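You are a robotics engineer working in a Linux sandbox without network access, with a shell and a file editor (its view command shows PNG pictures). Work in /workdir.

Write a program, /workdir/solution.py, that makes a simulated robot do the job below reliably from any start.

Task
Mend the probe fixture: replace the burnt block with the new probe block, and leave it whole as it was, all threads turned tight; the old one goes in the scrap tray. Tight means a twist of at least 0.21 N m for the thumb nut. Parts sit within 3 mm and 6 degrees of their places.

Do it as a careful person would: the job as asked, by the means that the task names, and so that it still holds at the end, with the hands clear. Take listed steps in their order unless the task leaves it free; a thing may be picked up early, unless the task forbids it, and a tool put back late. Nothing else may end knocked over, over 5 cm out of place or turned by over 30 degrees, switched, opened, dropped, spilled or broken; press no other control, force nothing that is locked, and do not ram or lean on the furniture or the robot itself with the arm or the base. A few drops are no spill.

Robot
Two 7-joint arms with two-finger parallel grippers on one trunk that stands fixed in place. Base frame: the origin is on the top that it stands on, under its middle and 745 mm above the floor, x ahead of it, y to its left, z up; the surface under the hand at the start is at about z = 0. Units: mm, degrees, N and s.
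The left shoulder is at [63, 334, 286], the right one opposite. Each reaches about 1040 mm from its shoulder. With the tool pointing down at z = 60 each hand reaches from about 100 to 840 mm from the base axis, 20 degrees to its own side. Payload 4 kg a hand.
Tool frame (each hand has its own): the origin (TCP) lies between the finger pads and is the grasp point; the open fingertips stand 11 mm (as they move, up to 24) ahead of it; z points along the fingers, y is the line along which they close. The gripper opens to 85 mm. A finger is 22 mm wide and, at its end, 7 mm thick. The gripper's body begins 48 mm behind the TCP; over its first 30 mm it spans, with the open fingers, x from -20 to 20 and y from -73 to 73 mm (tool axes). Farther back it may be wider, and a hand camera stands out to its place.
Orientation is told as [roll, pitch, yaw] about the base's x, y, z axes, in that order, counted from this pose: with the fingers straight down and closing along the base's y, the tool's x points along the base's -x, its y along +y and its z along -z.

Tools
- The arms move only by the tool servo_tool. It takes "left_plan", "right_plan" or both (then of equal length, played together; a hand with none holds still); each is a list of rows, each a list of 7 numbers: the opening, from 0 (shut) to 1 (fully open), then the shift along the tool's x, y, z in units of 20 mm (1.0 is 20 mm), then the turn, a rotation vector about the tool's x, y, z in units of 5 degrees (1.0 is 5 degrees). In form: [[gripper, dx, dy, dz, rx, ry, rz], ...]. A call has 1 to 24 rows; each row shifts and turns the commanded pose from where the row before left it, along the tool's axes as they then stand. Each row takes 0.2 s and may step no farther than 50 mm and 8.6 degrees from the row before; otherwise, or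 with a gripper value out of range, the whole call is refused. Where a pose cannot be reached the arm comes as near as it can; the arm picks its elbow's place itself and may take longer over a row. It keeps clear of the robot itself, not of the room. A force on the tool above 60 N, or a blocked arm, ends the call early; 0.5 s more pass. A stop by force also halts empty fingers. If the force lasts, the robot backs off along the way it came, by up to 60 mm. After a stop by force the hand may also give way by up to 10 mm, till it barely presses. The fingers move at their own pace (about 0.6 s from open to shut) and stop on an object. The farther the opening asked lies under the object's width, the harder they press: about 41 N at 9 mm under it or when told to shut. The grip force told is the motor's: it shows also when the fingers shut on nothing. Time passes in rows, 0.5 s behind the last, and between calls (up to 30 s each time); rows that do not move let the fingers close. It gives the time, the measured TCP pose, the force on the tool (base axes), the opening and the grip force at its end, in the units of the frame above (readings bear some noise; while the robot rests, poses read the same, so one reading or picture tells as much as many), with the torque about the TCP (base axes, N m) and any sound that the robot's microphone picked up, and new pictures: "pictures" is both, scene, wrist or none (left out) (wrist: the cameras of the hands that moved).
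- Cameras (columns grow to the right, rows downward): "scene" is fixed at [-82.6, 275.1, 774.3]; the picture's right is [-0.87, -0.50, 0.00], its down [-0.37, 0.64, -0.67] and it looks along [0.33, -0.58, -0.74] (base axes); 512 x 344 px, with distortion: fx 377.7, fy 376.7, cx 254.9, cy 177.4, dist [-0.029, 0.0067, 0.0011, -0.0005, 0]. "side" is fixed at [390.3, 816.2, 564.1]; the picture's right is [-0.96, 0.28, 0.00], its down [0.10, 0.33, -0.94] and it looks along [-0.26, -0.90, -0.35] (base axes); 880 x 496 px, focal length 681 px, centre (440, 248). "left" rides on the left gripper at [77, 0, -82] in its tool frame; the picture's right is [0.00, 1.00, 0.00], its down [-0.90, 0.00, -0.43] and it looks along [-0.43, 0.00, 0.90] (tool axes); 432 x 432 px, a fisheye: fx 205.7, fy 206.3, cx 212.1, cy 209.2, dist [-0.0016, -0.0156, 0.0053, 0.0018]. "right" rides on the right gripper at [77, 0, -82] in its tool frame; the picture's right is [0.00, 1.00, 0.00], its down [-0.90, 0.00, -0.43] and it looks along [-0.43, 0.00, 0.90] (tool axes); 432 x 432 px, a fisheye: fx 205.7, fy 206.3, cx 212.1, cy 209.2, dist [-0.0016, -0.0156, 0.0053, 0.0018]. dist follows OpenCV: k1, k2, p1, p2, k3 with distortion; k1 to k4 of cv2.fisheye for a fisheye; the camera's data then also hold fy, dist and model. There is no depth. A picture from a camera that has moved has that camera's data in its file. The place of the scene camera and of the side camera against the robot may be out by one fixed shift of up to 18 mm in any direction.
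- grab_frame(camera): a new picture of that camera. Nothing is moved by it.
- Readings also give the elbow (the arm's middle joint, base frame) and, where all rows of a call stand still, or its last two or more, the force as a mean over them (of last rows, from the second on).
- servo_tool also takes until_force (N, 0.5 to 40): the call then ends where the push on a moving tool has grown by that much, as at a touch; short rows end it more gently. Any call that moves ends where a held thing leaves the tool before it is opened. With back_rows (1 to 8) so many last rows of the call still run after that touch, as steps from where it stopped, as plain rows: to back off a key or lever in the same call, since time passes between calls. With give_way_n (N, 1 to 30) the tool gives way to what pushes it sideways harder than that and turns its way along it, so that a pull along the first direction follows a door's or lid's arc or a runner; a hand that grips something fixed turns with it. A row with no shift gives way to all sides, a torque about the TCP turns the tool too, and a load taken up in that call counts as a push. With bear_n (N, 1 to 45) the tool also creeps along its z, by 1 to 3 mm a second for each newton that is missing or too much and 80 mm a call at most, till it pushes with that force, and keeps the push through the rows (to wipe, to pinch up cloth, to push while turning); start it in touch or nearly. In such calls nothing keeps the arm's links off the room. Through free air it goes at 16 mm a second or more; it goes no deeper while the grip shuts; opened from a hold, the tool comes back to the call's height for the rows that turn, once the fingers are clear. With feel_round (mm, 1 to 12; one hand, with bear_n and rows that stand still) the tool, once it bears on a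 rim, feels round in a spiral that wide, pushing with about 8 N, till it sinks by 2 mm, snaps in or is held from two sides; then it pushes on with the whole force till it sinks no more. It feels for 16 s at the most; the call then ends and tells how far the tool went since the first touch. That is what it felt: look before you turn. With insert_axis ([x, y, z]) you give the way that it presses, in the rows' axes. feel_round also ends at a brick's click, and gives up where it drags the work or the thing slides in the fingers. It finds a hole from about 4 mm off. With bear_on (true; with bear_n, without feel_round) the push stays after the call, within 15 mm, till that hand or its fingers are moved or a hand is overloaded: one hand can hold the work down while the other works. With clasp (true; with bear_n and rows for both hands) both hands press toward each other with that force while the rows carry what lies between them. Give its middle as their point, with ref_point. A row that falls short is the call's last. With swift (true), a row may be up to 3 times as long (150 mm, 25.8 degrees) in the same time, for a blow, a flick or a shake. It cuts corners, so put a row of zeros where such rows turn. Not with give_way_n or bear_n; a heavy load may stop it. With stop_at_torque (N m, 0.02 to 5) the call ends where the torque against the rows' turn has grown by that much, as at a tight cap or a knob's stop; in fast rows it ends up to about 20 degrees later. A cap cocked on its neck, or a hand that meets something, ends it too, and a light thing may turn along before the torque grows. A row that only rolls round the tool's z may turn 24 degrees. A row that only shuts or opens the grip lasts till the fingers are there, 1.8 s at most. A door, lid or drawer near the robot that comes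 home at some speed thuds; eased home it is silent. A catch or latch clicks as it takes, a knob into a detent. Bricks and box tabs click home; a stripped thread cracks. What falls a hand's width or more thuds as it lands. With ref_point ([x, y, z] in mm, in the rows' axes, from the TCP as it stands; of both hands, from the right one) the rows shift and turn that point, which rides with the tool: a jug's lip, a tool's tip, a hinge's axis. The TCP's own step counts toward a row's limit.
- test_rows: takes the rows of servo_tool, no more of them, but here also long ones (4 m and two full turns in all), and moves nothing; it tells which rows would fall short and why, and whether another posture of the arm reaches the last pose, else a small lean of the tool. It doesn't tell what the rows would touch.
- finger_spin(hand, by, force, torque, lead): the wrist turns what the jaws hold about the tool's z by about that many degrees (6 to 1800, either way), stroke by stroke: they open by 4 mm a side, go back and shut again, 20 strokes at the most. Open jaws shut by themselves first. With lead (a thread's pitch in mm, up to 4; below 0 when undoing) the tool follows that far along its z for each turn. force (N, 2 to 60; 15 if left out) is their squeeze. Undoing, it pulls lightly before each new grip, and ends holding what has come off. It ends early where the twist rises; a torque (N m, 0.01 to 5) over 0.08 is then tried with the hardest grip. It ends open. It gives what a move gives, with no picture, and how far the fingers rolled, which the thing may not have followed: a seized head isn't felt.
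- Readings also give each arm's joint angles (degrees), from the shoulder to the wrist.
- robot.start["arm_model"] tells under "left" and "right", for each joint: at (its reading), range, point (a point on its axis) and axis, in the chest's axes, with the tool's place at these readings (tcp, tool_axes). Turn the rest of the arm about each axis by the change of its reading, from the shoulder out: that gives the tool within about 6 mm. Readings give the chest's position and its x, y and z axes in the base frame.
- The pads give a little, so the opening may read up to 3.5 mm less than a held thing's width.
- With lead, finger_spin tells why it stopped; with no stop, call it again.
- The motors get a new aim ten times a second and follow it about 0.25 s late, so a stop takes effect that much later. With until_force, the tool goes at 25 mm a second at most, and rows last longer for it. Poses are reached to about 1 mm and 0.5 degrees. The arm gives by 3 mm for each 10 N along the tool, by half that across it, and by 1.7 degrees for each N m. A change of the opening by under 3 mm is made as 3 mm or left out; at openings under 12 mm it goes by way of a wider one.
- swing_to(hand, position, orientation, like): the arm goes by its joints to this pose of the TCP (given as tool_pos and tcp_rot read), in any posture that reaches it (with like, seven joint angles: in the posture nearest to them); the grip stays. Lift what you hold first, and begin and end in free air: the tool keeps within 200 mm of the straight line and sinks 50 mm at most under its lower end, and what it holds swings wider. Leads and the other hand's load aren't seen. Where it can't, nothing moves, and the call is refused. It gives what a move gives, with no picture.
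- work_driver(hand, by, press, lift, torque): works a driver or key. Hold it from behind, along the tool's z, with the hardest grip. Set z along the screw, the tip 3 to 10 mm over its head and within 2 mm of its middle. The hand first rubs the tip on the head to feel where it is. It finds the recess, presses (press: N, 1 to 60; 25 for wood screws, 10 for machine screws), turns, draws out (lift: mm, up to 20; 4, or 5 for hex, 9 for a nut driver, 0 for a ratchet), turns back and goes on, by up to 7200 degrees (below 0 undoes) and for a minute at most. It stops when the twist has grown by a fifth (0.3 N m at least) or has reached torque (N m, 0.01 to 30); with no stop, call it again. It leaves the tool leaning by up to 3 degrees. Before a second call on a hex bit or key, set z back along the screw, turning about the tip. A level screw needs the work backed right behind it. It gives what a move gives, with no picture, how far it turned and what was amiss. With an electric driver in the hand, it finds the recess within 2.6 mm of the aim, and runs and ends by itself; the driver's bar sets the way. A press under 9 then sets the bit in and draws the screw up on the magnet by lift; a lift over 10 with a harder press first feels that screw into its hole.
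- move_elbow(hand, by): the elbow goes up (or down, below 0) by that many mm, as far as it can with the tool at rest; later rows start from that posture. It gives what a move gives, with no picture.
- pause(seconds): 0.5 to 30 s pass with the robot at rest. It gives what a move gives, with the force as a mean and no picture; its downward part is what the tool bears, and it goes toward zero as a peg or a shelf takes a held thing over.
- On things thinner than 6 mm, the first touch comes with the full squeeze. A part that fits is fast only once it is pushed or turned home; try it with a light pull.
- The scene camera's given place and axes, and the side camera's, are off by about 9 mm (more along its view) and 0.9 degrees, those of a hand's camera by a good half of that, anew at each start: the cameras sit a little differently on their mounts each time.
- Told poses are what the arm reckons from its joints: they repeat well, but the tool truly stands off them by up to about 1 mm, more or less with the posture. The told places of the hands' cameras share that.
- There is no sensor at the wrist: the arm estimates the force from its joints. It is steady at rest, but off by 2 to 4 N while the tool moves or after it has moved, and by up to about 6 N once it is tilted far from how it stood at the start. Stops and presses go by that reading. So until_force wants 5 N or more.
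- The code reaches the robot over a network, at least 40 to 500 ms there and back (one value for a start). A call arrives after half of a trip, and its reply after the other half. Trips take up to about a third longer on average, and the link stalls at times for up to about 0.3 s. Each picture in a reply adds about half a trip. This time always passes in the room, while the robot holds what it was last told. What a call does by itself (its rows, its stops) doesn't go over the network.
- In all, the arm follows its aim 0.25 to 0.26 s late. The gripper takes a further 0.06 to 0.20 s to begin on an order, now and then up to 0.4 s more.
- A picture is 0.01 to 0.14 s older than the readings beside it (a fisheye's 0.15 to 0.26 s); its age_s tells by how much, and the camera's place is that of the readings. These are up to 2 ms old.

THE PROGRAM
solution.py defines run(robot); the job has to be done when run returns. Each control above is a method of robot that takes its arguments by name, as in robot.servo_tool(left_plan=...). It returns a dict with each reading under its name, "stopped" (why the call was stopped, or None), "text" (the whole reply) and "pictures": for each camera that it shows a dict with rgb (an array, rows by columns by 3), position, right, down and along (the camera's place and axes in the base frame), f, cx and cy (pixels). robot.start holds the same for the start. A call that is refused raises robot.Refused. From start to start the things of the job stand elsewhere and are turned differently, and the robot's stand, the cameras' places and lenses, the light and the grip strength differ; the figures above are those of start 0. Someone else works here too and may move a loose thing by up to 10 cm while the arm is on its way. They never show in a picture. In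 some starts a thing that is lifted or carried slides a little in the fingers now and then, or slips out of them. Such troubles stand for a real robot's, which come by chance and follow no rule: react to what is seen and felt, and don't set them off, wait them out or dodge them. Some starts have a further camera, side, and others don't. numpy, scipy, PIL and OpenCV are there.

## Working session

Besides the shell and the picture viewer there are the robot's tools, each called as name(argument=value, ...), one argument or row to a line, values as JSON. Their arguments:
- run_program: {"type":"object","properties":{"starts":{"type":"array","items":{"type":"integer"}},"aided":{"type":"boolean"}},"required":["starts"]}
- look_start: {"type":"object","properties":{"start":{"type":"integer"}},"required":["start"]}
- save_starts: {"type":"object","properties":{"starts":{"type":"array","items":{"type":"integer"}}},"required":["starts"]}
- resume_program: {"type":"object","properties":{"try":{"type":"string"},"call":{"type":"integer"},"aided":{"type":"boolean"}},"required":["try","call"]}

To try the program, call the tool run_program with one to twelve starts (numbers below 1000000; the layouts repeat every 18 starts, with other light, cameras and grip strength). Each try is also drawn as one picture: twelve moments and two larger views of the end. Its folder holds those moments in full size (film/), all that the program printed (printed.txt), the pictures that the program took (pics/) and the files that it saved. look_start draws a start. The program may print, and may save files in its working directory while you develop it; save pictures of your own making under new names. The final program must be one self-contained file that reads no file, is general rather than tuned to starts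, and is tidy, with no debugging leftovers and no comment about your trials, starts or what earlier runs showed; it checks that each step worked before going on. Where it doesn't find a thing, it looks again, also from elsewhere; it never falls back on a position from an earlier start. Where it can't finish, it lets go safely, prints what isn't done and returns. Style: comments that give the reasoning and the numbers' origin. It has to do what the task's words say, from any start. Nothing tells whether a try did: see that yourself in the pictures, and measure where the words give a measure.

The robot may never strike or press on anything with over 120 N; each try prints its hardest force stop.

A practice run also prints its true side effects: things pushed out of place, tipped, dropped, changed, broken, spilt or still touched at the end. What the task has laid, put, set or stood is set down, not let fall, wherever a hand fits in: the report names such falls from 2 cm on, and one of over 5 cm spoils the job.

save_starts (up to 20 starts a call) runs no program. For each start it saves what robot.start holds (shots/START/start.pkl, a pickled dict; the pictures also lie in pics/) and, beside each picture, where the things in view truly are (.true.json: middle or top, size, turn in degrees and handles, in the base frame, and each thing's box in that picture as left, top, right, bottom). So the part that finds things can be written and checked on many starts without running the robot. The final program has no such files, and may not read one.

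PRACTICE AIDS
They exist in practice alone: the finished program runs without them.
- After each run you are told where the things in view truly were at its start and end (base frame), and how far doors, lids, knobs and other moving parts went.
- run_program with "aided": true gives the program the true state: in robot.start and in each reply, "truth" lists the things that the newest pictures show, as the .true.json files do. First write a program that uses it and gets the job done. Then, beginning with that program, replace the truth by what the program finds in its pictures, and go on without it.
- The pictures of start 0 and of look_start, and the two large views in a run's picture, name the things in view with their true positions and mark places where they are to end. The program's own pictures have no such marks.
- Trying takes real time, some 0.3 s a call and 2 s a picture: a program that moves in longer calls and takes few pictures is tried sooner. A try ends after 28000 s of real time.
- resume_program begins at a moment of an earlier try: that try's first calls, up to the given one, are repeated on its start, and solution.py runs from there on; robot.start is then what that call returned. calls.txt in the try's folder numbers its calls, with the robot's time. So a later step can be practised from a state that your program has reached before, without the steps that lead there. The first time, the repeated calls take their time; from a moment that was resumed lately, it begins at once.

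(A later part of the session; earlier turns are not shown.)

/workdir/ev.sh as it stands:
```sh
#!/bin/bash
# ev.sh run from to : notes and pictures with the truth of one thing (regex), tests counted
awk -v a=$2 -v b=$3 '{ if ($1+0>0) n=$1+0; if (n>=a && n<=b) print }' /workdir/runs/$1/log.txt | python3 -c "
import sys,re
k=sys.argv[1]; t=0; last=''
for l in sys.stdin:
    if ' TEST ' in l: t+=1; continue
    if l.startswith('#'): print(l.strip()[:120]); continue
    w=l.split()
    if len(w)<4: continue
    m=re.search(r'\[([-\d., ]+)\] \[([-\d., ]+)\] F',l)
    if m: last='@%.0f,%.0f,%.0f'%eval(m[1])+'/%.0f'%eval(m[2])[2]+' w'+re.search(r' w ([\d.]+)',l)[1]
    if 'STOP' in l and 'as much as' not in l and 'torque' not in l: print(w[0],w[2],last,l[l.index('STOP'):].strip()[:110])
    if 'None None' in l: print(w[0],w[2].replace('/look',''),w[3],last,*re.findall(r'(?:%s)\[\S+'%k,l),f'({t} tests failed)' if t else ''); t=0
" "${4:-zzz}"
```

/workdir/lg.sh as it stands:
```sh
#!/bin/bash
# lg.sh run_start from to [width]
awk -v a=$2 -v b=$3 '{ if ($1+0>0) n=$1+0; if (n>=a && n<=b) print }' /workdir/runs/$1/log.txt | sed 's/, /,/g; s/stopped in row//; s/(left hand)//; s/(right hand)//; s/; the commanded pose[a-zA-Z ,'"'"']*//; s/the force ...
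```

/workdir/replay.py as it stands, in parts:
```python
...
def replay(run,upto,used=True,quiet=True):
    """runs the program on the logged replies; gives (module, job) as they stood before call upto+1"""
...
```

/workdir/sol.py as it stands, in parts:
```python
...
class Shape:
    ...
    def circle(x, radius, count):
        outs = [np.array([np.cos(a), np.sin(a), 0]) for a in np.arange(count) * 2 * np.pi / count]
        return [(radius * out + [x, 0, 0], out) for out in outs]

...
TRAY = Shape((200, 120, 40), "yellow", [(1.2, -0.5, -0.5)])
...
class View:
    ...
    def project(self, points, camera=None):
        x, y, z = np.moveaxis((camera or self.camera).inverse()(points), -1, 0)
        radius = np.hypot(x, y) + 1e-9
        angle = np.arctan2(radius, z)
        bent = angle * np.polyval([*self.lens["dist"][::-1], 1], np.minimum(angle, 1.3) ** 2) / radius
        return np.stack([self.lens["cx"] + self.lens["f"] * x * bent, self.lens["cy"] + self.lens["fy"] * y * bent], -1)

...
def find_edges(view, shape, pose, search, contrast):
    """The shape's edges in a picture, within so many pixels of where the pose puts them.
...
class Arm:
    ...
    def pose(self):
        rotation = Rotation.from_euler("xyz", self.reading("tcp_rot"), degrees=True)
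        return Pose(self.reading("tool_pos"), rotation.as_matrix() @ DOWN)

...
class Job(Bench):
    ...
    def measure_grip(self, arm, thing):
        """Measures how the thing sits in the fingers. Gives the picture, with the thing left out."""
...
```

View /workdir/runs/039_start1015/film.png

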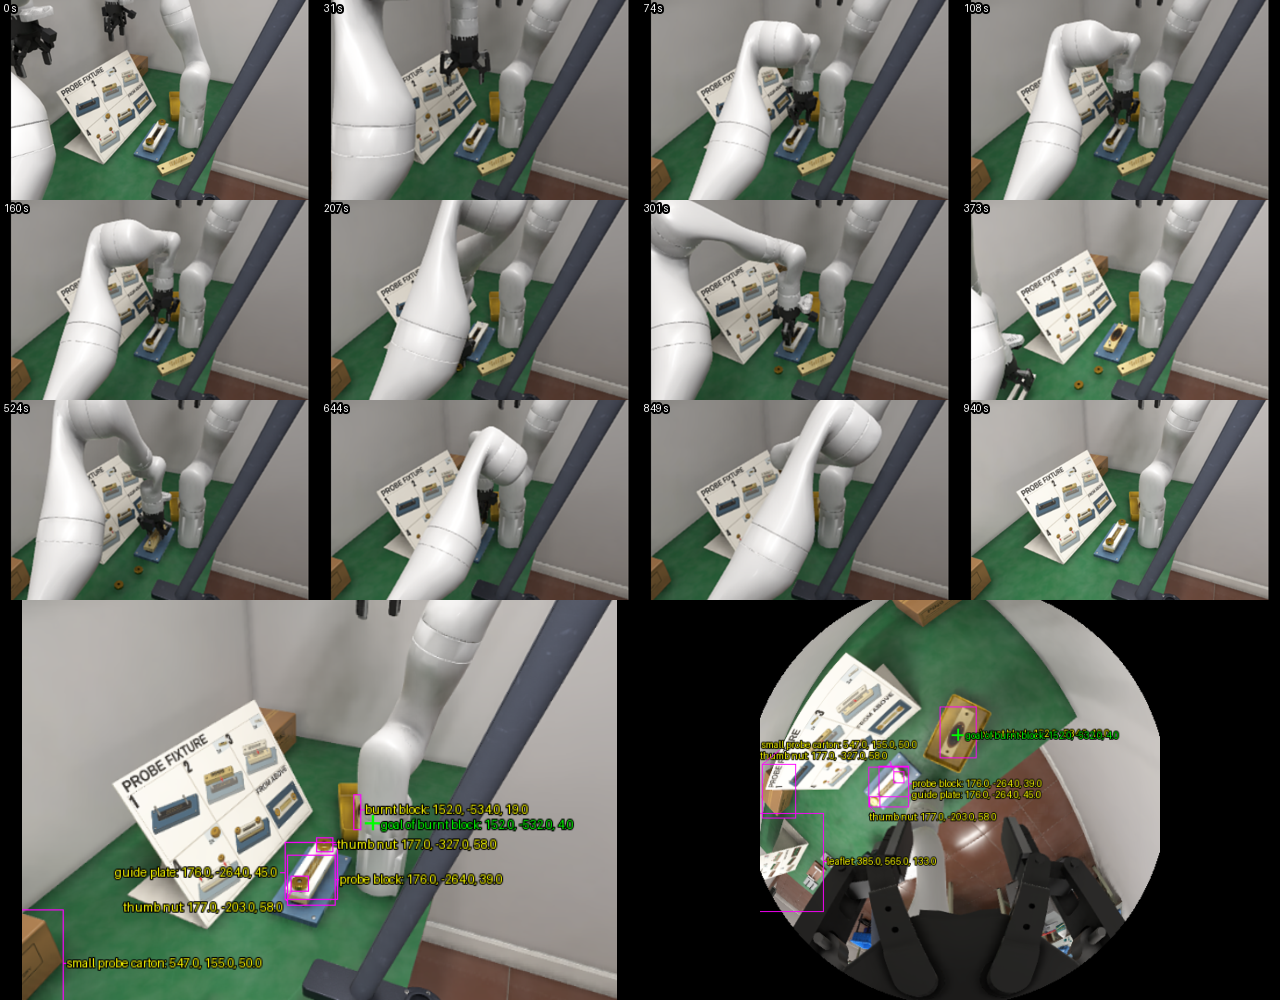

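```bash
cd /workdir; cp solution.py final_039.py; ls runs/039_start1015 runs/039_start1015/pics | head -40; sed -n 1,5p runs/039_start1015/calls.txt | cut -c1-250
```

```text
runs/039_start1015:
calls.txt
film
film.png
pics
printed.txt
solution.py

runs/039_start1015/pics:
000_left.json
000_left.png
000_right.json
000_right.png
000_scene.json
000_scene.png
000_side.json
000_side.png
005_left.json
005_left.png
010_right.json
010_right.png
017_left.json
017_left.png
021_left.json
021_left.png
025_left.json
025_left.png
030_left.json
030_left.png
035_left.json
035_left.png
044_left.json
044_left.png
098_left.json
098_left.png
103_left.json
103_left.png
108_left.json
108_left.png
139_left.json
1 1.3 s servo_tool
2 7.1 s servo_tool
3 8.3 s servo_tool
4 8.7 s grab_frame
5 10.4 s servo_tool
```

```bash
cd /workdir; cat dev_solution.py; cp dev_solution.py solution.py
```

```text
import sys; sys.path.insert(0,'/workdir')
import spy
def run(robot): spy.dev(robot)
```

run_program(
  starts=[1015,1024,1025,1026,1027,1028,1029,1030,1031,1032,1033,1034],
)

```text
start 1015: the program ran to its end; ended at 892 s after 338 calls; force stops 0; side effects: none; picture: runs/040_start1015/film.png
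truly, at the start (base frame, mm): probe block middle [61.0, -188.0, 15.0], turned 51.0 degrees; guide plate middle [177.0, -265.0, 45.0], turned -90.0 degrees; thumb nut middle [177.0, -203.0, 58.0], turned -90.0 degrees; thumb nut middle [177.0, -327.0, 58.0], turned -90.0 degrees; burnt block middle [177.0, -265.0, 39.0], turned -90.0 degrees; scrap tray top [152.0, -532.0, 4.0], turned -67.0 degrees; leaflet middle [386.0, -303.0, 133.0], turned -94.0 degrees; small pin carton middle [537.0, -765.0, 50.0], turned -89.0 degrees; small probe carton middle [547.0, 155.0, 50.0], turned -86.0 degrees; scrap tray middle [152.0, -532.0, 20.0], turned -67.0 degrees
truly, at the end (base frame, mm): probe block middle [176.0, -264.0, 39.0], turned 90.0 degrees; guide plate middle [176.0, -265.0, 45.0], turned -90.0 degrees; thumb nut middle [177.0, -203.0, 58.0], turned -161.0 degrees; thumb nut middle [177.0, -327.0, 58.0], turned -149.0 degrees; burnt block middle [152.0, -533.0, 19.0], turned 113.0 degrees; scrap tray top [152.0, -532.0, 4.0], turned -67.0 degrees; long red sleeve middle [165.0, 329.0, 20.0], turned -90.0 degrees; long red sleeve middle [165.0, 361.0, 20.0], turned -90.0 degrees; long red sleeve middle [129.0, 329.0, 20.0], turned -90.0 degrees; long red sleeve middle [129.0, 361.0, 20.0], turned -90.0 degrees; leaflet middle [385.0, 565.0, 133.0], turned -90.0 degrees; small probe carton middle [547.0, 155.0, 50.0], turned -86.0 degrees
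[176] The scrap tray is not where it was last seen.
[338] The fixture is mended.
sim 891.8 real 486 injected 0

start 1024: the program ran to its end; ended at 906 s after 344 calls; force stops 0; side effects: none; picture: runs/040_start1024/film.png
truly, at the start (base frame, mm): probe block middle [122.0, -80.0, 15.0], turned 56.0 degrees; guide plate middle [177.0, -265.0, 45.0], turned -90.0 degrees; thumb nut middle [177.0, -203.0, 58.0], turned -90.0 degrees; thumb nut middle [177.0, -327.0, 58.0], turned -90.0 degrees; burnt block middle [177.0, -265.0, 39.0], turned -90.0 degrees; scrap tray top [83.0, -564.0, 4.0], turned -85.0 degrees; leaflet middle [360.0, -364.0, 133.0], turned -85.0 degrees; small probe carton middle [547.0, 155.0, 50.0], turned -86.0 degrees
truly, at the end (base frame, mm): probe block middle [177.0, -266.0, 39.0], turned 90.0 degrees; guide plate middle [178.0, -266.0, 45.0], turned -90.0 degrees; thumb nut middle [177.0, -203.0, 58.0], turned -166.0 degrees; thumb nut middle [177.0, -327.0, 58.0], turned -168.0 degrees; burnt block middle [82.0, -563.0, 19.0], turned -85.0 degrees; scrap tray top [83.0, -564.0, 4.0], turned -85.0 degrees; long red sleeve middle [165.0, 329.0, 20.0], turned -90.0 degrees; long red sleeve middle [165.0, 361.0, 20.0], turned -90.0 degrees; leaflet middle [385.0, 565.0, 133.0], turned -90.0 degrees; small probe carton middle [547.0, 155.0, 50.0], turned -86.0 degrees
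[177] The scrap tray is not where it was last seen.
[344] The fixture is mended.
sim 906.2 real 517 injected 0

start 1025: the program ran to its end; ended at 746 s after 343 calls; force stops 0; side effects: none; picture: runs/040_start1025/film.png
truly, at the start (base frame, mm): probe block middle [309.0, -54.0, 15.0], turned -150.0 degrees; guide plate middle [177.0, -265.0, 45.0], turned -90.0 degrees; thumb nut middle [177.0, -203.0, 58.0], turned -90.0 degrees; thumb nut middle [177.0, -327.0, 58.0], turned -90.0 degrees; burnt block middle [177.0, -265.0, 39.0], turned -90.0 degrees; scrap tray top [82.0, -552.0, 4.0], turned -87.0 degrees; small pin carton middle [537.0, -765.0, 50.0], turned -89.0 degrees; leaflet middle [418.0, -399.0, 133.0], turned -82.0 degrees; small probe carton middle [547.0, 155.0, 50.0], turned -86.0 degrees
truly, at the end (base frame, mm): probe block middle [178.0, -265.0, 39.0], turned 90.0 degrees; guide plate middle [177.0, -266.0, 45.0], turned -90.0 degrees; thumb nut middle [177.0, -203.0, 58.0], turned -132.0 degrees; thumb nut middle [177.0, -327.0, 58.0], turned -168.0 degrees; burnt block middle [82.0, -553.0, 19.0], turned -87.0 degrees; scrap tray top [82.0, -552.0, 4.0], turned -87.0 degrees; long red sleeve middle [129.0, 329.0, 20.0], turned -90.0 degrees; leaflet middle [386.0, 565.0, 133.0], turned -90.0 degrees; small probe carton middle [547.0, 155.0, 50.0], turned -86.0 degrees
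[173] The scrap tray is not where it was last seen.
[343] The fixture is mended.
sim 746.1 real 467 injected 0

start 1026: the program ran to its end; ended at 929 s after 454 calls; force stops 0; side effects: none; picture: runs/040_start1026/film.png
truly, at the start (base frame, mm): probe block middle [124.0, -62.0, 15.0], turned -50.0 degrees; guide plate middle [177.0, -265.0, 45.0], turned -90.0 degrees; thumb nut middle [177.0, -203.0, 58.0], turned -90.0 degrees; thumb nut middle [177.0, -327.0, 58.0], turned -90.0 degrees; burnt block middle [177.0, -265.0, 39.0], turned -90.0 degrees; scrap tray top [133.0, -581.0, 4.0], turned -98.0 degrees; small pin carton middle [537.0, -765.0, 50.0], turned -89.0 degrees; small probe carton middle [547.0, 155.0, 50.0], turned -86.0 degrees; leaflet middle [453.0, -293.0, 133.0], turned -104.0 degrees; scrap tray middle [133.0, -581.0, 20.0], turned -98.0 degrees
truly, at the end (base frame, mm): probe block middle [177.0, -266.0, 39.0], turned -90.0 degrees; guide plate middle [177.0, -265.0, 45.0], turned -90.0 degrees; thumb nut middle [177.0, -203.0, 58.0], turned -134.0 degrees; thumb nut middle [177.0, -327.0, 58.0], turned -157.0 degrees; burnt block middle [134.0, -581.0, 19.0], turned 82.0 degrees; scrap tray top [133.0, -581.0, 4.0], turned -98.0 degrees; long red sleeve middle [165.0, 329.0, 20.0], turned -90.0 degrees; long red sleeve middle [165.0, 361.0, 20.0], turned -90.0 degrees; long red sleeve middle [129.0, 329.0, 20.0], turned -90.0 degrees; long red sleeve middle [129.0, 361.0, 20.0], turned -90.0 degrees; leaflet middle [385.0, 565.0, 133.0], turned -90.0 degrees; small probe carton middle [547.0, 155.0, 50.0], turned -86.0 degrees
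[162] The burnt block is not where it was last seen.
[176] The scrap tray is not where it was last seen.
[197] probe block: stopped in row 4 (left hand): the held thing left the tool; the commanded pose is now the measure
[270] guide plate: stopped in row 4 (left hand): the held thing left the tool; the commanded pose is now the measure
[337] thumb nut: stopped in row 5 (left hand): the held thing left the tool; the commanded pose is now the measured 
[454] The fixture is mended.
sim 928.6 real 536 injected 0

start 1027: the program ran to its end; ended at 912 s after 416 calls; force stops 0; side effects: none; picture: runs/040_start1027/film.png
truly, at the start (base frame, mm): probe block middle [152.0, 46.0, 15.0], turned 51.0 degrees; guide plate middle [177.0, -265.0, 45.0], turned -90.0 degrees; thumb nut middle [177.0, -203.0, 58.0], turned -90.0 degrees; thumb nut middle [177.0, -327.0, 58.0], turned -90.0 degrees; burnt block middle [177.0, -265.0, 39.0], turned -90.0 degrees; scrap tray top [129.0, -573.0, 4.0], turned -62.0 degrees; small probe carton middle [547.0, 155.0, 50.0], turned -86.0 degrees; small pin carton middle [537.0, -765.0, 50.0], turned -89.0 degrees; leaflet middle [371.0, -310.0, 133.0], turned -81.0 degrees; scrap tray middle [129.0, -573.0, 20.0], turned -62.0 degrees
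truly, at the end (base frame, mm): probe block middle [177.0, -266.0, 39.0], turned 90.0 degrees; guide plate middle [178.0, -265.0, 45.0], turned -90.0 degrees; thumb nut middle [177.0, -203.0, 58.0], turned -155.0 degrees; thumb nut middle [177.0, -327.0, 58.0], turned -157.0 degrees; burnt block middle [130.0, -574.0, 19.0], turned 118.0 degrees; scrap tray top [129.0, -573.0, 4.0], turned -62.0 degrees; leaflet middle [386.0, 565.0, 133.0], turned -90.0 degrees; small probe carton middle [547.0, 155.0, 50.0], turned -86.0 degrees
[174] The scrap tray is not where it was last seen.
[239] guide plate: the guide plate does not go all the way down and is gripped anew.
[259] guide plate: stopped in row 6 (left hand): the held thing left the tool; the commanded pose is now the measure
[357] thumb nut: stopped in row 7 (left hand): the held thing left the tool; the commanded pose is now the measured 
[416] The fixture is mended.
sim 911.7 real 553 injected 0

start 1028: the program ran to its end; ended at 609 s after 255 calls; force stops 0; side effects: none; picture: runs/040_start1028/film.png
truly, at the start (base frame, mm): probe block middle [154.0, 152.0, 15.0], turned -4.0 degrees; guide plate middle [177.0, -165.0, 45.0], turned -90.0 degrees; thumb nut middle [177.0, -103.0, 58.0], turned -90.0 degrees; thumb nut middle [177.0, -227.0, 58.0], turned -90.0 degrees; burnt block middle [177.0, -165.0, 39.0], turned -90.0 degrees; scrap tray top [226.0, -447.0, 4.0], turned -59.0 degrees; leaflet middle [470.0, -125.0, 133.0], turned -94.0 degrees; small pin carton middle [537.0, -665.0, 50.0], turned -89.0 degrees; scrap tray middle [226.0, -447.0, 20.0], turned -59.0 degrees
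truly, at the end (base frame, mm): probe block middle [177.0, -164.0, 39.0], turned -90.0 degrees; guide plate middle [177.0, -166.0, 45.0], turned -91.0 degrees; thumb nut middle [177.0, -103.0, 58.0], turned -169.0 degrees; thumb nut middle [177.0, -227.0, 58.0], turned -135.0 degrees; burnt block middle [226.0, -450.0, 19.0], turned -58.0 degrees; scrap tray top [226.0, -447.0, 4.0], turned -59.0 degrees; small probe carton middle [547.0, 255.0, 50.0], turned -86.0 degrees
[255] The fixture is mended.
sim 608.5 real 375 injected 0

start 1029: the program ran to its end; ended at 745 s after 334 calls; force stops 0; side effects: none; picture: runs/040_start1029/film.png
truly, at the start (base frame, mm): probe block middle [94.0, -112.0, 15.0], turned 10.0 degrees; guide plate middle [177.0, -265.0, 45.0], turned -90.0 degrees; thumb nut middle [177.0, -203.0, 58.0], turned -90.0 degrees; thumb nut middle [177.0, -327.0, 58.0], turned -90.0 degrees; burnt block middle [177.0, -265.0, 39.0], turned -90.0 degrees; scrap tray top [117.0, -540.0, 4.0], turned -69.0 degrees; leaflet middle [404.0, -191.0, 133.0], turned -109.0 degrees; small pin carton middle [537.0, -765.0, 50.0], turned -89.0 degrees; small probe carton middle [547.0, 155.0, 50.0], turned -86.0 degrees; scrap tray middle [117.0, -540.0, 20.0], turned -69.0 degrees
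truly, at the end (base frame, mm): probe block middle [176.0, -265.0, 39.0], turned 90.0 degrees; guide plate middle [176.0, -265.0, 45.0], turned -90.0 degrees; thumb nut middle [177.0, -203.0, 58.0], turned -169.0 degrees; thumb nut middle [177.0, -327.0, 58.0], turned -128.0 degrees; burnt block middle [118.0, -539.0, 19.0], turned 111.0 degrees; scrap tray top [117.0, -540.0, 4.0], turned -69.0 degrees; leaflet middle [386.0, 565.0, 133.0], turned -90.0 degrees; small probe carton middle [547.0, 155.0, 50.0], turned -86.0 degrees
[148] burnt block: something lies where the burnt block was to go.
[334] The fixture is mended.
sim 745.0 real 459 injected 0

start 1030: the program ran to its end; ended at 626 s after 257 calls; force stops 0; side effects: none; picture: runs/040_start1030/film.png
truly, at the start (base frame, mm): probe block middle [250.0, 361.0, 15.0], turned -3.0 degrees; guide plate middle [177.0, 135.0, 45.0], turned -90.0 degrees; thumb nut middle [177.0, 197.0, 58.0], turned -90.0 degrees; thumb nut middle [177.0, 73.0, 58.0], turned -90.0 degrees; burnt block middle [177.0, 135.0, 39.0], turned -90.0 degrees; scrap tray top [118.0, -132.0, 4.0], turned -93.0 degrees; small probe carton middle [547.0, 555.0, 50.0], turned -86.0 degrees; leaflet middle [467.0, 78.0, 133.0], turned -102.0 degrees; long red sleeve middle [165.0, 729.0, 20.0], turned -90.0 degrees
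truly, at the end (base frame, mm): probe block middle [177.0, 135.0, 39.0], turned 90.0 degrees; guide plate middle [178.0, 135.0, 45.0], turned -90.0 degrees; thumb nut middle [177.0, 197.0, 58.0], turned -173.0 degrees; thumb nut middle [177.0, 73.0, 58.0], turned 165.0 degrees; burnt block middle [118.0, -130.0, 19.0], turned -93.0 degrees; scrap tray top [118.0, -132.0, 4.0], turned -93.0 degrees; leaflet middle [467.0, 78.0, 133.0], turned -102.0 degrees; scrap tray middle [118.0, -132.0, 20.0], turned -93.0 degrees
[257] The fixture is mended.
sim 626.2 real 387 injected 0

start 1031: the program ran to its end; ended at 745 s after 340 calls; force stops 0; side effects: none; picture: runs/040_start1031/film.png
truly, at the start (base frame, mm): probe block middle [161.0, -26.0, 15.0], turned -169.0 degrees; guide plate middle [177.0, -265.0, 45.0], turned -90.0 degrees; thumb nut middle [177.0, -203.0, 58.0], turned -90.0 degrees; thumb nut middle [177.0, -327.0, 58.0], turned -90.0 degrees; burnt block middle [177.0, -265.0, 39.0], turned -90.0 degrees; scrap tray top [162.0, -571.0, 4.0], turned -89.0 degrees; leaflet middle [366.0, -341.0, 133.0], turned -85.0 degrees; scrap tray middle [162.0, -571.0, 20.0], turned -89.0 degrees; small pin carton middle [537.0, -765.0, 50.0], turned -89.0 degrees; small probe carton middle [547.0, 155.0, 50.0], turned -86.0 degrees
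truly, at the end (base frame, mm): probe block middle [177.0, -266.0, 39.0], turned 90.0 degrees; guide plate middle [178.0, -265.0, 45.0], turned -90.0 degrees; thumb nut middle [177.0, -203.0, 58.0], turned -163.0 degrees; thumb nut middle [177.0, -327.0, 58.0], turned -164.0 degrees; burnt block middle [161.0, -572.0, 19.0], turned 91.0 degrees; scrap tray top [162.0, -571.0, 4.0], turned -89.0 degrees; leaflet middle [385.0, 565.0, 133.0], turned -90.0 degrees; small probe carton middle [547.0, 155.0, 50.0], turned -86.0 degrees
[172] The scrap tray is not where it was last seen.
[340] The fixture is mended.
sim 744.9 real 459 injected 0

start 1032: the program ran to its end; ended at 742 s after 322 calls; force stops 0; side effects: none; picture: runs/040_start1032/film.png
truly, at the start (base frame, mm): probe block middle [195.0, -42.0, 15.0], turned 168.0 degrees; guide plate middle [177.0, -265.0, 45.0], turned -90.0 degrees; thumb nut middle [177.0, -203.0, 58.0], turned -90.0 degrees; thumb nut middle [177.0, -327.0, 58.0], turned -90.0 degrees; burnt block middle [177.0, -265.0, 39.0], turned -90.0 degrees; scrap tray top [124.0, -571.0, 4.0], turned -89.0 degrees; small pin carton middle [537.0, -765.0, 50.0], turned -89.0 degrees; leaflet middle [458.0, -246.0, 133.0], turned -88.0 degrees; small probe carton middle [547.0, 155.0, 50.0], turned -86.0 degrees; scrap tray middle [124.0, -571.0, 20.0], turned -89.0 degrees
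truly, at the end (base frame, mm): probe block middle [177.0, -265.0, 39.0], turned 90.0 degrees; guide plate middle [177.0, -265.0, 45.0], turned -90.0 degrees; thumb nut middle [177.0, -203.0, 58.0], turned -176.0 degrees; thumb nut middle [177.0, -327.0, 58.0], turned -161.0 degrees; burnt block middle [124.0, -571.0, 19.0], turned -90.0 degrees; scrap tray top [124.0, -571.0, 4.0], turned -89.0 degrees; long red sleeve middle [129.0, 329.0, 20.0], turned -90.0 degrees; long red sleeve middle [129.0, 361.0, 20.0], turned -90.0 degrees; leaflet middle [385.0, 565.0, 133.0], turned -90.0 degrees; small probe carton middle [547.0, 155.0, 50.0], turned -86.0 degrees
[322] The fixture is mended.
sim 742.3 real 437 injected 0

start 1033: the program ran to its end; ended at 715 s after 339 calls; force stops 0; side effects: none; picture: runs/040_start1033/film.png
truly, at the start (base frame, mm): probe block middle [61.0, -188.0, 15.0], turned 51.0 degrees; guide plate middle [177.0, -265.0, 45.0], turned -90.0 degrees; thumb nut middle [177.0, -203.0, 58.0], turned -90.0 degrees; thumb nut middle [177.0, -327.0, 58.0], turned -90.0 degrees; burnt block middle [177.0, -265.0, 39.0], turned -90.0 degrees; scrap tray top [152.0, -532.0, 4.0], turned -67.0 degrees; small pin carton middle [537.0, -765.0, 50.0], turned -89.0 degrees; leaflet middle [386.0, -303.0, 133.0], turned -94.0 degrees; small probe carton middle [547.0, 155.0, 50.0], turned -86.0 degrees; scrap tray middle [152.0, -532.0, 20.0], turned -67.0 degrees
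truly, at the end (base frame, mm): probe block middle [178.0, -266.0, 39.0], turned 90.0 degrees; guide plate middle [178.0, -266.0, 45.0], turned -90.0 degrees; thumb nut middle [177.0, -203.0, 58.0], turned -152.0 degrees; thumb nut middle [177.0, -327.0, 58.0], turned -166.0 degrees; burnt block middle [152.0, -533.0, 19.0], turned -67.0 degrees; scrap tray top [152.0, -532.0, 4.0], turned -67.0 degrees; long red sleeve middle [165.0, 329.0, 20.0], turned -90.0 degrees; long red sleeve middle [165.0, 361.0, 20.0], turned -90.0 degrees; long red sleeve middle [129.0, 329.0, 20.0], turned -90.0 degrees; long red sleeve middle [129.0, 361.0, 20.0], turned -90.0 degrees; leaflet middle [385.0, 565.0, 133.0], turned -90.0 degrees; small probe carton middle [547.0, 155.0, 50.0], turned -86.0 degrees
[190] The scrap tray is not where it was last seen.
[339] The fixture is mended.
sim 715.1 real 455 injected 0

start 1034: the program ran to its end; ended at 667 s after 274 calls; force stops 0; side effects: none; picture: runs/040_start1034/film.png
truly, at the start (base frame, mm): probe block middle [46.0, 114.0, 15.0], turned -166.0 degrees; guide plate middle [177.0, -65.0, 45.0], turned -90.0 degrees; thumb nut middle [177.0, -3.0, 58.0], turned -90.0 degrees; thumb nut middle [177.0, -127.0, 58.0], turned -90.0 degrees; burnt block middle [177.0, -65.0, 39.0], turned -90.0 degrees; scrap tray top [197.0, -371.0, 4.0], turned -95.0 degrees; leaflet middle [372.0, 11.0, 133.0], turned -73.0 degrees; small pin carton middle [537.0, -565.0, 50.0], turned -89.0 degrees; scrap tray middle [197.0, -371.0, 20.0], turned -95.0 degrees
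truly, at the end (base frame, mm): probe block middle [176.0, -65.0, 39.0], turned -90.0 degrees; guide plate middle [177.0, -65.0, 45.0], turned -90.0 degrees; thumb nut middle [177.0, -3.0, 58.0], turned -148.0 degrees; thumb nut middle [177.0, -127.0, 58.0], turned -164.0 degrees; burnt block middle [197.0, -372.0, 19.0], turned -95.0 degrees; scrap tray top [197.0, -371.0, 4.0], turned -95.0 degrees; small probe carton middle [547.0, 355.0, 50.0], turned -86.0 degrees; leaflet middle [372.0, 11.0, 133.0], turned -73.0 degrees
[274] The fixture is mended.
sim 666.5 real 414 injected 0
```

```bash
cd /workdir; ./lg.sh 040_start1027 222 245 190; echo; ./lg.sh 040_start1029 138 156 190; echo; grep -h "remeasure scrap" runs/040_*/log.txt
```

```text
224 506.1 pick/approach/follow l 9  [64.2,-150.9,49.5] [-0.2,10.0,75.3] F [-0.4,1.2,-0.4] Tz 0.34 w 70.5  
225 506.1 pick/look/look l 0  None None F None Tz 0 w None  
#. depth 0.1
#. remeasure guide plate 1.0 [0.4 0.1]
226 507.7 pick/follow l 2  [64.4,-151.0,49.5] [-0.2,10.0,75.3] F [-0.5,1.2,-0.3] Tz 0.35 w 70.5  
227 509.8 pick/feel_to l 7 {'until_force': 9.0} [65.2,-151.2,24.9] [0.0,10.2,75.0] F [0.7,1.2,-2.2] Tz 0.2 w 70.5  
228 509.8 pick/clasp/look/look l 0  None None F None Tz 0 w None  
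#. depth 0.5
#. between 1.0 [0.5 0. ]
229 511.6 pick/clasp/grip l 2  [65.0,-151.1,25.0] [0.0,10.2,75.0] F [0.7,1.0,-1.9] Tz 0.16 w 48.1  
230 512.9 pick/lift/follow l 2  [64.9,-150.8,37.4] [0.0,10.2,75.0] F [0.6,1.5,-3.6] Tz 0.1 w 48.1  
232 518.0 put_home/follow l 19  [176.0,-262.7,102.4] [-0.1,10.0,89.8] F [-1.0,-0.6,-2.1] Tz 0.18 w 48.1  
233 518.0 put_home/measure_grip/look l 0  None None F None Tz 0 w None  
#. grip guide plate [ 0.3  0.2 -0. ] [-2.  -0.3  0. ] 0.98 1
#. fixture 1.0 [0.2 0.1]
234 519.5 put_home/lower_onto/follow l 2  [177.9,-263.5,103.0] [2.0,10.3,90.1] F [0.1,-0.4,-2.6] Tz 0.19 w 48.1  
235 522.4 put_home/lower_onto/feel_to l 11 {'until_force': 9.0} [177.6,-264.2,72.2] [1.7,10.5,90.2] F [-0.2,-0.4,-1.0] Tz 0.18 w 48.1 STOP  11 : force
#. short 7.2
236 523.9 put_home/press l 4 {'bear_n': 8} [177.7,-264.3,72.2] [2.0,10.4,90.2] F [-1.1,3.7,7.8] Tz 0.18 w 48.1  
237 525.1 put_home/press/feel_to l 1 {'until_force': 5} [177.6,-264.3,72.2] [1.8,10.3,90.2] F [-1.0,0.3,-1.6] Tz 0.21 w 48.1 STOP  1 : force
#. felt 7.2
238 542.4 put_home/press l 4 {'bear_n': 8,'feel_round': 4} [176.0,-263.2,71.7] [-0.1,12.0,90.7] F [4.2,-4.4,4.5] Tz -0.38 w 48.1  
239 543.7 put_home/press/feel_to l 1 {'until_force': 5} [176.1,-263.1,71.7] [-0.1,12.1,90.6] F [1.3,-0.5,-1.3] Tz 0.11 w 48.1 STOP  1 : force
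#. felt 6.8
## Trouble with the guide plate: the guide plate does not go all the way down and is gripped anew.
240 544.8 back_off/rise/follow l 2  [176.5,-262.6,103.6] [-0.1,12.0,90.7] F [-0.2,0.2,-0.2] Tz 0.21 w 48.1  
242 552.1 set_aside/follow l 24  [368.0,75.8,37.0] [2.1,10.4,105.6] F [0.1,-0.7,-2.2] Tz 0.1 w 48.1  
243 552.1 set_aside/measure_grip/look l 0  None None F None Tz 0 w None  
#. grip guide plate [ 1.   0.8 -5.8] [ 1.1 -1.7 -0.1] 1.0 1
244 553.7 set_aside/lower_onto/follow l 2  [368.2,74.9,40.7] [1.0,11.9,105.4] F [0.3,-0.2,-1.8] Tz 0.2 w 48.1  
245 555.4 set_aside/lower_onto/feel_to l 4 {'until_force': 9.0} [368.4,74.6,31.9] [0.8,11.9,105.3] F [0.3,-0.2,-0.3] Tz 0.18 w 48.1 STOP  4 : force

138 332.8 pick/lift/feel_to l 11 {'until_force': 15} [177.1,-262.1,92.7] [0.0,9.8,89.8] F [0.1,0.5,-3.4] Tz -0.01 w 40.0  
139 333.8 pick/lift/follow l 2  [177.3,-262.4,102.0] [0.0,9.8,89.8] F [-0.1,0.8,-3.1] Tz 0.08 w 40.0  
141 339.0 set_aside/follow l 17  [193.5,72.4,40.9] [-0.4,9.7,29.7] F [-1.4,-2.2,5.2] Tz -0.08 w 40.0  
142 340.0 set_aside/follow l 2  [194.0,72.4,39.9] [-0.7,9.7,29.5] F [-3.5,-2.0,11.8] Tz -0.11 w 40.0  
143 341.0 set_aside/follow l 2  [194.3,74.6,37.7] [-0.6,9.7,29.5] F [-5.8,-1.4,12.8] Tz -0.11 w 40.0  
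144 341.0 set_aside/measure_grip/look l 0  None None F None Tz 0 w None  
#. grip burnt block [-0.7  0.1  1.2] [-0.1 -3.4 -0.1] 0.97 1
145 342.3 set_aside/lower_onto/follow l 2  [194.9,78.7,36.3] [0.5,13.0,30.3] F [-4.4,3.9,10.7] Tz 0.37 w 40.0  
146 343.3 set_aside/lower_onto/follow l 2  [199.0,72.7,37.5] [0.1,13.2,30.4] F [-2.1,2.7,8.9] Tz 0.22 w 40.0  
147 344.2 set_aside/lower_onto/follow l 2  [197.4,74.3,37.0] [0.1,13.0,30.6] F [-0.6,2.6,6.7] Tz 0.12 w 40.0  
148 345.5 set_aside/lower_onto/feel_to l 5 {'until_force': 9.0} [195.6,75.9,35.1] [0.6,13.2,30.8] F [-1.7,1.8,-1.0] Tz 0.13 w 40.0 STOP  3 : force
## Trouble with the burnt block: something lies where the burnt block was to go.
149 346.5 back_off/rise/follow l 2  [196.2,73.5,33.9] [0.5,13.6,30.8] F [-0.7,1.4,-2.4] Tz 0.21 w 40.0  
150 347.5 back_off/rise/follow l 2  [195.9,75.9,34.7] [0.5,13.7,30.8] F [0.3,1.0,-4.5] Tz 0.06 w 40.0  
152 350.4 set_aside/follow l 5  [163.2,11.7,36.4] [0.1,13.9,44.8] F [1.8,1.4,-3.1] Tz 0.12 w 40.0  
153 350.4 set_aside/measure_grip/look l 0  None None F None Tz 0 w None  
#. grip burnt block [ 0.9 -0.   0.6] [-0.3 -7.9  0.2] 1.0 1
154 351.8 set_aside/lower_onto/follow l 3  [164.8,13.6,36.7] [0.2,21.4,44.7] F [-0.2,0.3,-3.4] Tz 0.14 w 40.0  
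155 353.5 set_aside/lower_onto/feel_to l 5 {'until_force': 9.0} [165.7,13.1,25.6] [-0.1,21.3,44.6] F [0.9,1.1,-1.7] Tz 0.29 w 40.0 STOP  5 : force
156 354.6 set_aside/let_go/grip l 2  [164.8,13.0,25.6] [0.5,21.7,44.8] F [1.3,1.6,-2.6] Tz 0.23 w 62.4  

#. remeasure scrap tray 0.0 [0. 0.]
#. remeasure scrap tray 0.75 [2.5 0. ]
#. remeasure scrap tray 0.92 [14.1  6.6]
#. remeasure scrap tray 0.92 [0.3 0. ]
#. remeasure scrap tray 0.0 [3.  0.1]
#. remeasure scrap tray 0.75 [2.6 0.2]
#. remeasure scrap tray 0.0 [0. 0.]
#. remeasure scrap tray 0.92 [0.2 0. ]
#. remeasure scrap tray 0.08 [1.9 2.3]
#. remeasure scrap tray 0.92 [0.5 0. ]
#. remeasure scrap tray 0.92 [5.2 0.1]
#. remeasure scrap tray 0.0 [1.3 0.2]
#. remeasure scrap tray 0.71 [3.5 0. ]
#. remeasure scrap tray 0.0 [3.3 0.1]
#. remeasure scrap tray 0.83 [0.8 0. ]
#. remeasure scrap tray 0.0 [0. 0.]
#. remeasure scrap tray 0.0 [0. 0.]
#. remeasure scrap tray 0.75 [2.2 0.1]
#. remeasure scrap tray 0.92 [2.3 0.1]
```

```bash
cd /workdir; for s in 1015 1024 1033; do echo == $s; awk '/^[0-9]+ [0-9.]+ /{t=$2; n=$1} /^##/{print n,t,$0}' runs/040_start$s/log.txt | cut -c1-110; done
```

```text
== 1015
80 219.0 ## The thumb nut is on the mat.
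114 339.4 ## The thumb nut is on the mat.
132 374.6 ## The guide plate is on the mat.
176 463.6 ## The scrap tray is not where it was last seen.
187 482.0 ## The burnt block is in the tray.
212 545.8 ## The probe block is on the fixture.
235 589.4 ## The guide plate is on the fixture.
287 742.2 ## The thumb nut has come tight; the twist read up to 0.43 N m.
289 743.6 ## The thumb nut is on the fixture.
332 882.4 ## The thumb nut has come tight; the twist read up to 0.47 N m.
334 883.9 ## The thumb nut is on the fixture.
338 891.8 ## The fixture is mended.
== 1024
80 220.3 ## The thumb nut is on the mat.
114 346.5 ## The thumb nut is on the mat.
132 383.2 ## The guide plate is on the mat.
177 482.0 ## The scrap tray is not where it was last seen.
185 494.8 ## The burnt block is in the tray.
206 536.3 ## The probe block is on the fixture.
228 583.6 ## The guide plate is on the fixture.
286 749.2 ## The thumb nut has come tight; the twist read up to 0.44 N m.
288 750.7 ## The thumb nut is on the fixture.
338 896.5 ## The thumb nut has come tight; the twist read up to 0.45 N m.
340 898.0 ## The thumb nut is on the fixture.
344 906.2 ## The fixture is mended.
== 1033
78 182.8 ## The thumb nut is on the mat.
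111 288.1 ## The thumb nut is on the mat.
129 315.9 ## The guide plate is on the mat.
190 397.3 ## The scrap tray is not where it was last seen.
201 409.2 ## The burnt block is in the tray.
222 440.5 ## The probe block is on the fixture.
240 462.8 ## The guide plate is on the fixture.
292 597.1 ## The thumb nut has come tight; the twist read up to 0.45 N m.
294 598.1 ## The thumb nut is on the fixture.
333 708.5 ## The thumb nut has come tight; the twist read up to 0.57 N m.
335 709.5 ## The thumb nut is on the fixture.
339 715.1 ## The fixture is mended.
```

```bash
cd /workdir; grep -n "set_aside/let_go\|review\|remeasure" runs/040_start1029/log.txt | cut -c1-150 | head -24; cat sm.sh; python - <<'E'
from PIL import Image
import glob,re,os
def pic(run,n):
    fs=sorted(glob.glob(f'runs/{run}/pics/*_[lr]*.png'))
    return fs
for r in ['040_start1029','040_start1015']:
    print([os.path.basename(f)[:5] for f in pic(r,0)])
E
grep -B3 "remeasure scrap tray 0.0" runs/040_*/log.txt | grep measure_grip | cut -c1-60
```

```text
69:77 183.5 set_aside/let_go/grip l 2  [223.8, -73.3, 33.1] [-0.3, 0.0, 179.9] F [-1.2, 1.6, 0.4] Tz 0.28 w 52.1  
72:#. remeasure thumb nut 1.0 [2.6 0.2]
104:111 293.2 set_aside/let_go/grip l 2  [240.5, 6.6, 30.5] [-0.1, 0.1, 179.7] F [-0.4, 2.0, -1.1] Tz 0.19 w 52.4  
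107:#. remeasure thumb nut 1.0 [1.6 0.2]
123:128 318.6 set_aside/let_go/grip l 2  [352.7, 169.3, 25.3] [-0.2, 10.4, 74.8] F [-0.2, 0.7, -1.2] Tz 0.0 w 69.9  
127:#. remeasure guide plate 1.0 [0.7 0.1]
155:156 354.6 set_aside/let_go/grip l 2  [164.8, 13.0, 25.6] [0.5, 21.7, 44.8] F [1.3, 1.6, -2.6] Tz 0.23 w 62.4  
159:#. remeasure burnt block 1.0 [0.6 0.3]
173:#. remeasure burnt block 1.0 [1.5 0.2]
174:#. review thumb nut [241.   7.   0.] [245.  63.   0.]
186:#. remeasure scrap tray 0.0 [1.3 0.2]
201:#. remeasure probe block 1.0 [0.2 0.1]
224:#. remeasure guide plate 1.0 [0.2 0.1]
252:#. remeasure thumb nut 1.0 [1.4 0.8]
314:#. remeasure thumb nut 1.0 [1.7 0.1]
#!/bin/bash
# sm.sh run from to thing : one line per examination / action
./ev.sh $1 $2 $3 "$4" | python3 -c "
import sys,re
last=''
for l in sys.stdin:
    l=l.rstrip()
    if re.match(r'#\. (depth|faces|fixture|between|flipped|grip)',l): continue
    if 'search/watch' in l and 'STOP' not in l: last=l; continue
    if l.startswith('#. locate') and last:
        w=last.split(); print(w[0],w[2],' '.join(w[5:])[:70],'=>',l[10:].replace('burnt block','').replace('probe block','').replace('guide plate','')); last=''; continue
    print(re.sub(' +',' ',l)[:140])
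"
['000_l', '000_r', '005_l', '010_r', '018_l', '022_l', '026_l', '031_l', '036_l', '043_l', '098_l', '104_l', '108_l', '140_l', '145_l', '150_l', '158_l', '164_l', '168_l', '179_l', '188_l', '194_l', '200_r', '204_r', '208_r', '214_r', '217_r', '223_r', '229_r', '237_l', '240_l', '246_l', '251_l', '255_l', '258_l', '264_l', '273_l', '278_l', '281_l', '286_l', '333_l', '338_l', '341_l', '346_l', '379_l']
['000_l', '000_r', '005_l', '010_r', '017_l', '021_l', '025_l', '030_l', '035_l', '044_l', '099_l', '105_l', '109_l', '140_l', '146_l', '150_l', '160_l', '166_l', '170_l', '179_l', '184_l', '191_r', '194_r', '200_r', '204_r', '207_r', '214_r', '217_r', '220_r', '225_r', '234_l', '237_l', '242_l', '252_l', '258_l', '261_l', '267_l', '277_l', '281_l', '284_l', '290_l', '335_l', '339_l', '342_l', '348_l', '383_l']
runs/040_start1015/log.txt-176 463.6 put_home/measure_grip/l
runs/040_start1025/log.txt-173 390.8 put_home/measure_grip/l
runs/040_start1026/log.txt-176 420.8 put_home/measure_grip/l
runs/040_start1027/log.txt-174 424.2 put_home/measure_grip/l
runs/040_start1029/log.txt-185 411.2 put_home/measure_grip/l
runs/040_start1031/log.txt-172 396.1 put_home/measure_grip/l
runs/040_start1032/log.txt-174 386.4 put_home/measure_grip/l
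runs/040_start1033/log.txt-190 397.3 put_home/measure_grip/l
```

```bash
cd /workdir; cat > /tmp/tr.py <<'E'
import sys; sys.path.insert(0,'/workdir')
import numpy as np,cv2,pickle
from replay import replay
ims=[]; keep=[]
for s,n in ((1015,176),(1025,173),(1026,176),(1027,174),(1029,185),(1031,172),(1032,174),(1033,190)):
    m,j=replay(f'040_start{s}',n-1)
    arm=j.active; r=j.link.robot; r.upto=n; 
    v=j.measure_grip(arm,j.burnt)
    im=np.clip(v.rgb*70,0,255).astype(np.uint8)[...,::-1].copy()
    im[~v.clear]//=2
    e=m.find_edges(v,m.TRAY,j.tray.pose,6,m.TRAY.contrasts[0])
    for p,q,f,vi in zip(v.project(j.tray.pose(m.TRAY.points)),e.pixels,e.found,e.visible):
        cv2.circle(im,tuple(int(x) for x in p),1,(0,255,0) if f else (0,0,255) if vi else (255,0,0),-1)
    print(s,np.round(j.tray.pose.p),round(j.tray.pose.yaw),np.round(v.tool.p),round(v.tool.yaw),e.found[m.TRAY.telling].sum(),e.visible[m.TRAY.telling].sum(),e.found[~m.TRAY.telling].sum(),e.visible[~m.TRAY.telling].sum())
    ims.append(cv2.resize(im,(380,380)))
cv2.imwrite('/tmp/a.png',np.vstack([np.hstack(ims[:4]),np.hstack(ims[4:])]))
E
time python /tmp/tr.py
```

```text
1015 [ 164. -522.    0.] 113 [ 164. -526.   80.] -67 1 24 0 60
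1025 [  83. -536.    0.] 93 [  83. -540.   78.] -87 0 24 58 58
1026 [ 142. -567.    0.] 81 [ 142. -569.   80.] -98 0 24 3 56
1027 [ 137. -561.    0.] 110 [ 137. -563.   78.] -70 6 24 18 54
1029 [ 129. -536.    0.] 111 [ 130. -539.   79.] -69 21 24 0 54
1031 [ 161. -552.    0.] 90 [ 160. -555.   78.] -90 1 24 57 57
1032 [ 136. -568.    0.] 88 [ 135. -570.   79.] -92 7 24 0 55
1033 [ 157. -521.    0.] 110 [ 160. -527.   77.] -70 1 24 0 57
real	3m7.705s
user	3m5.322s
sys	0m0.822s
```

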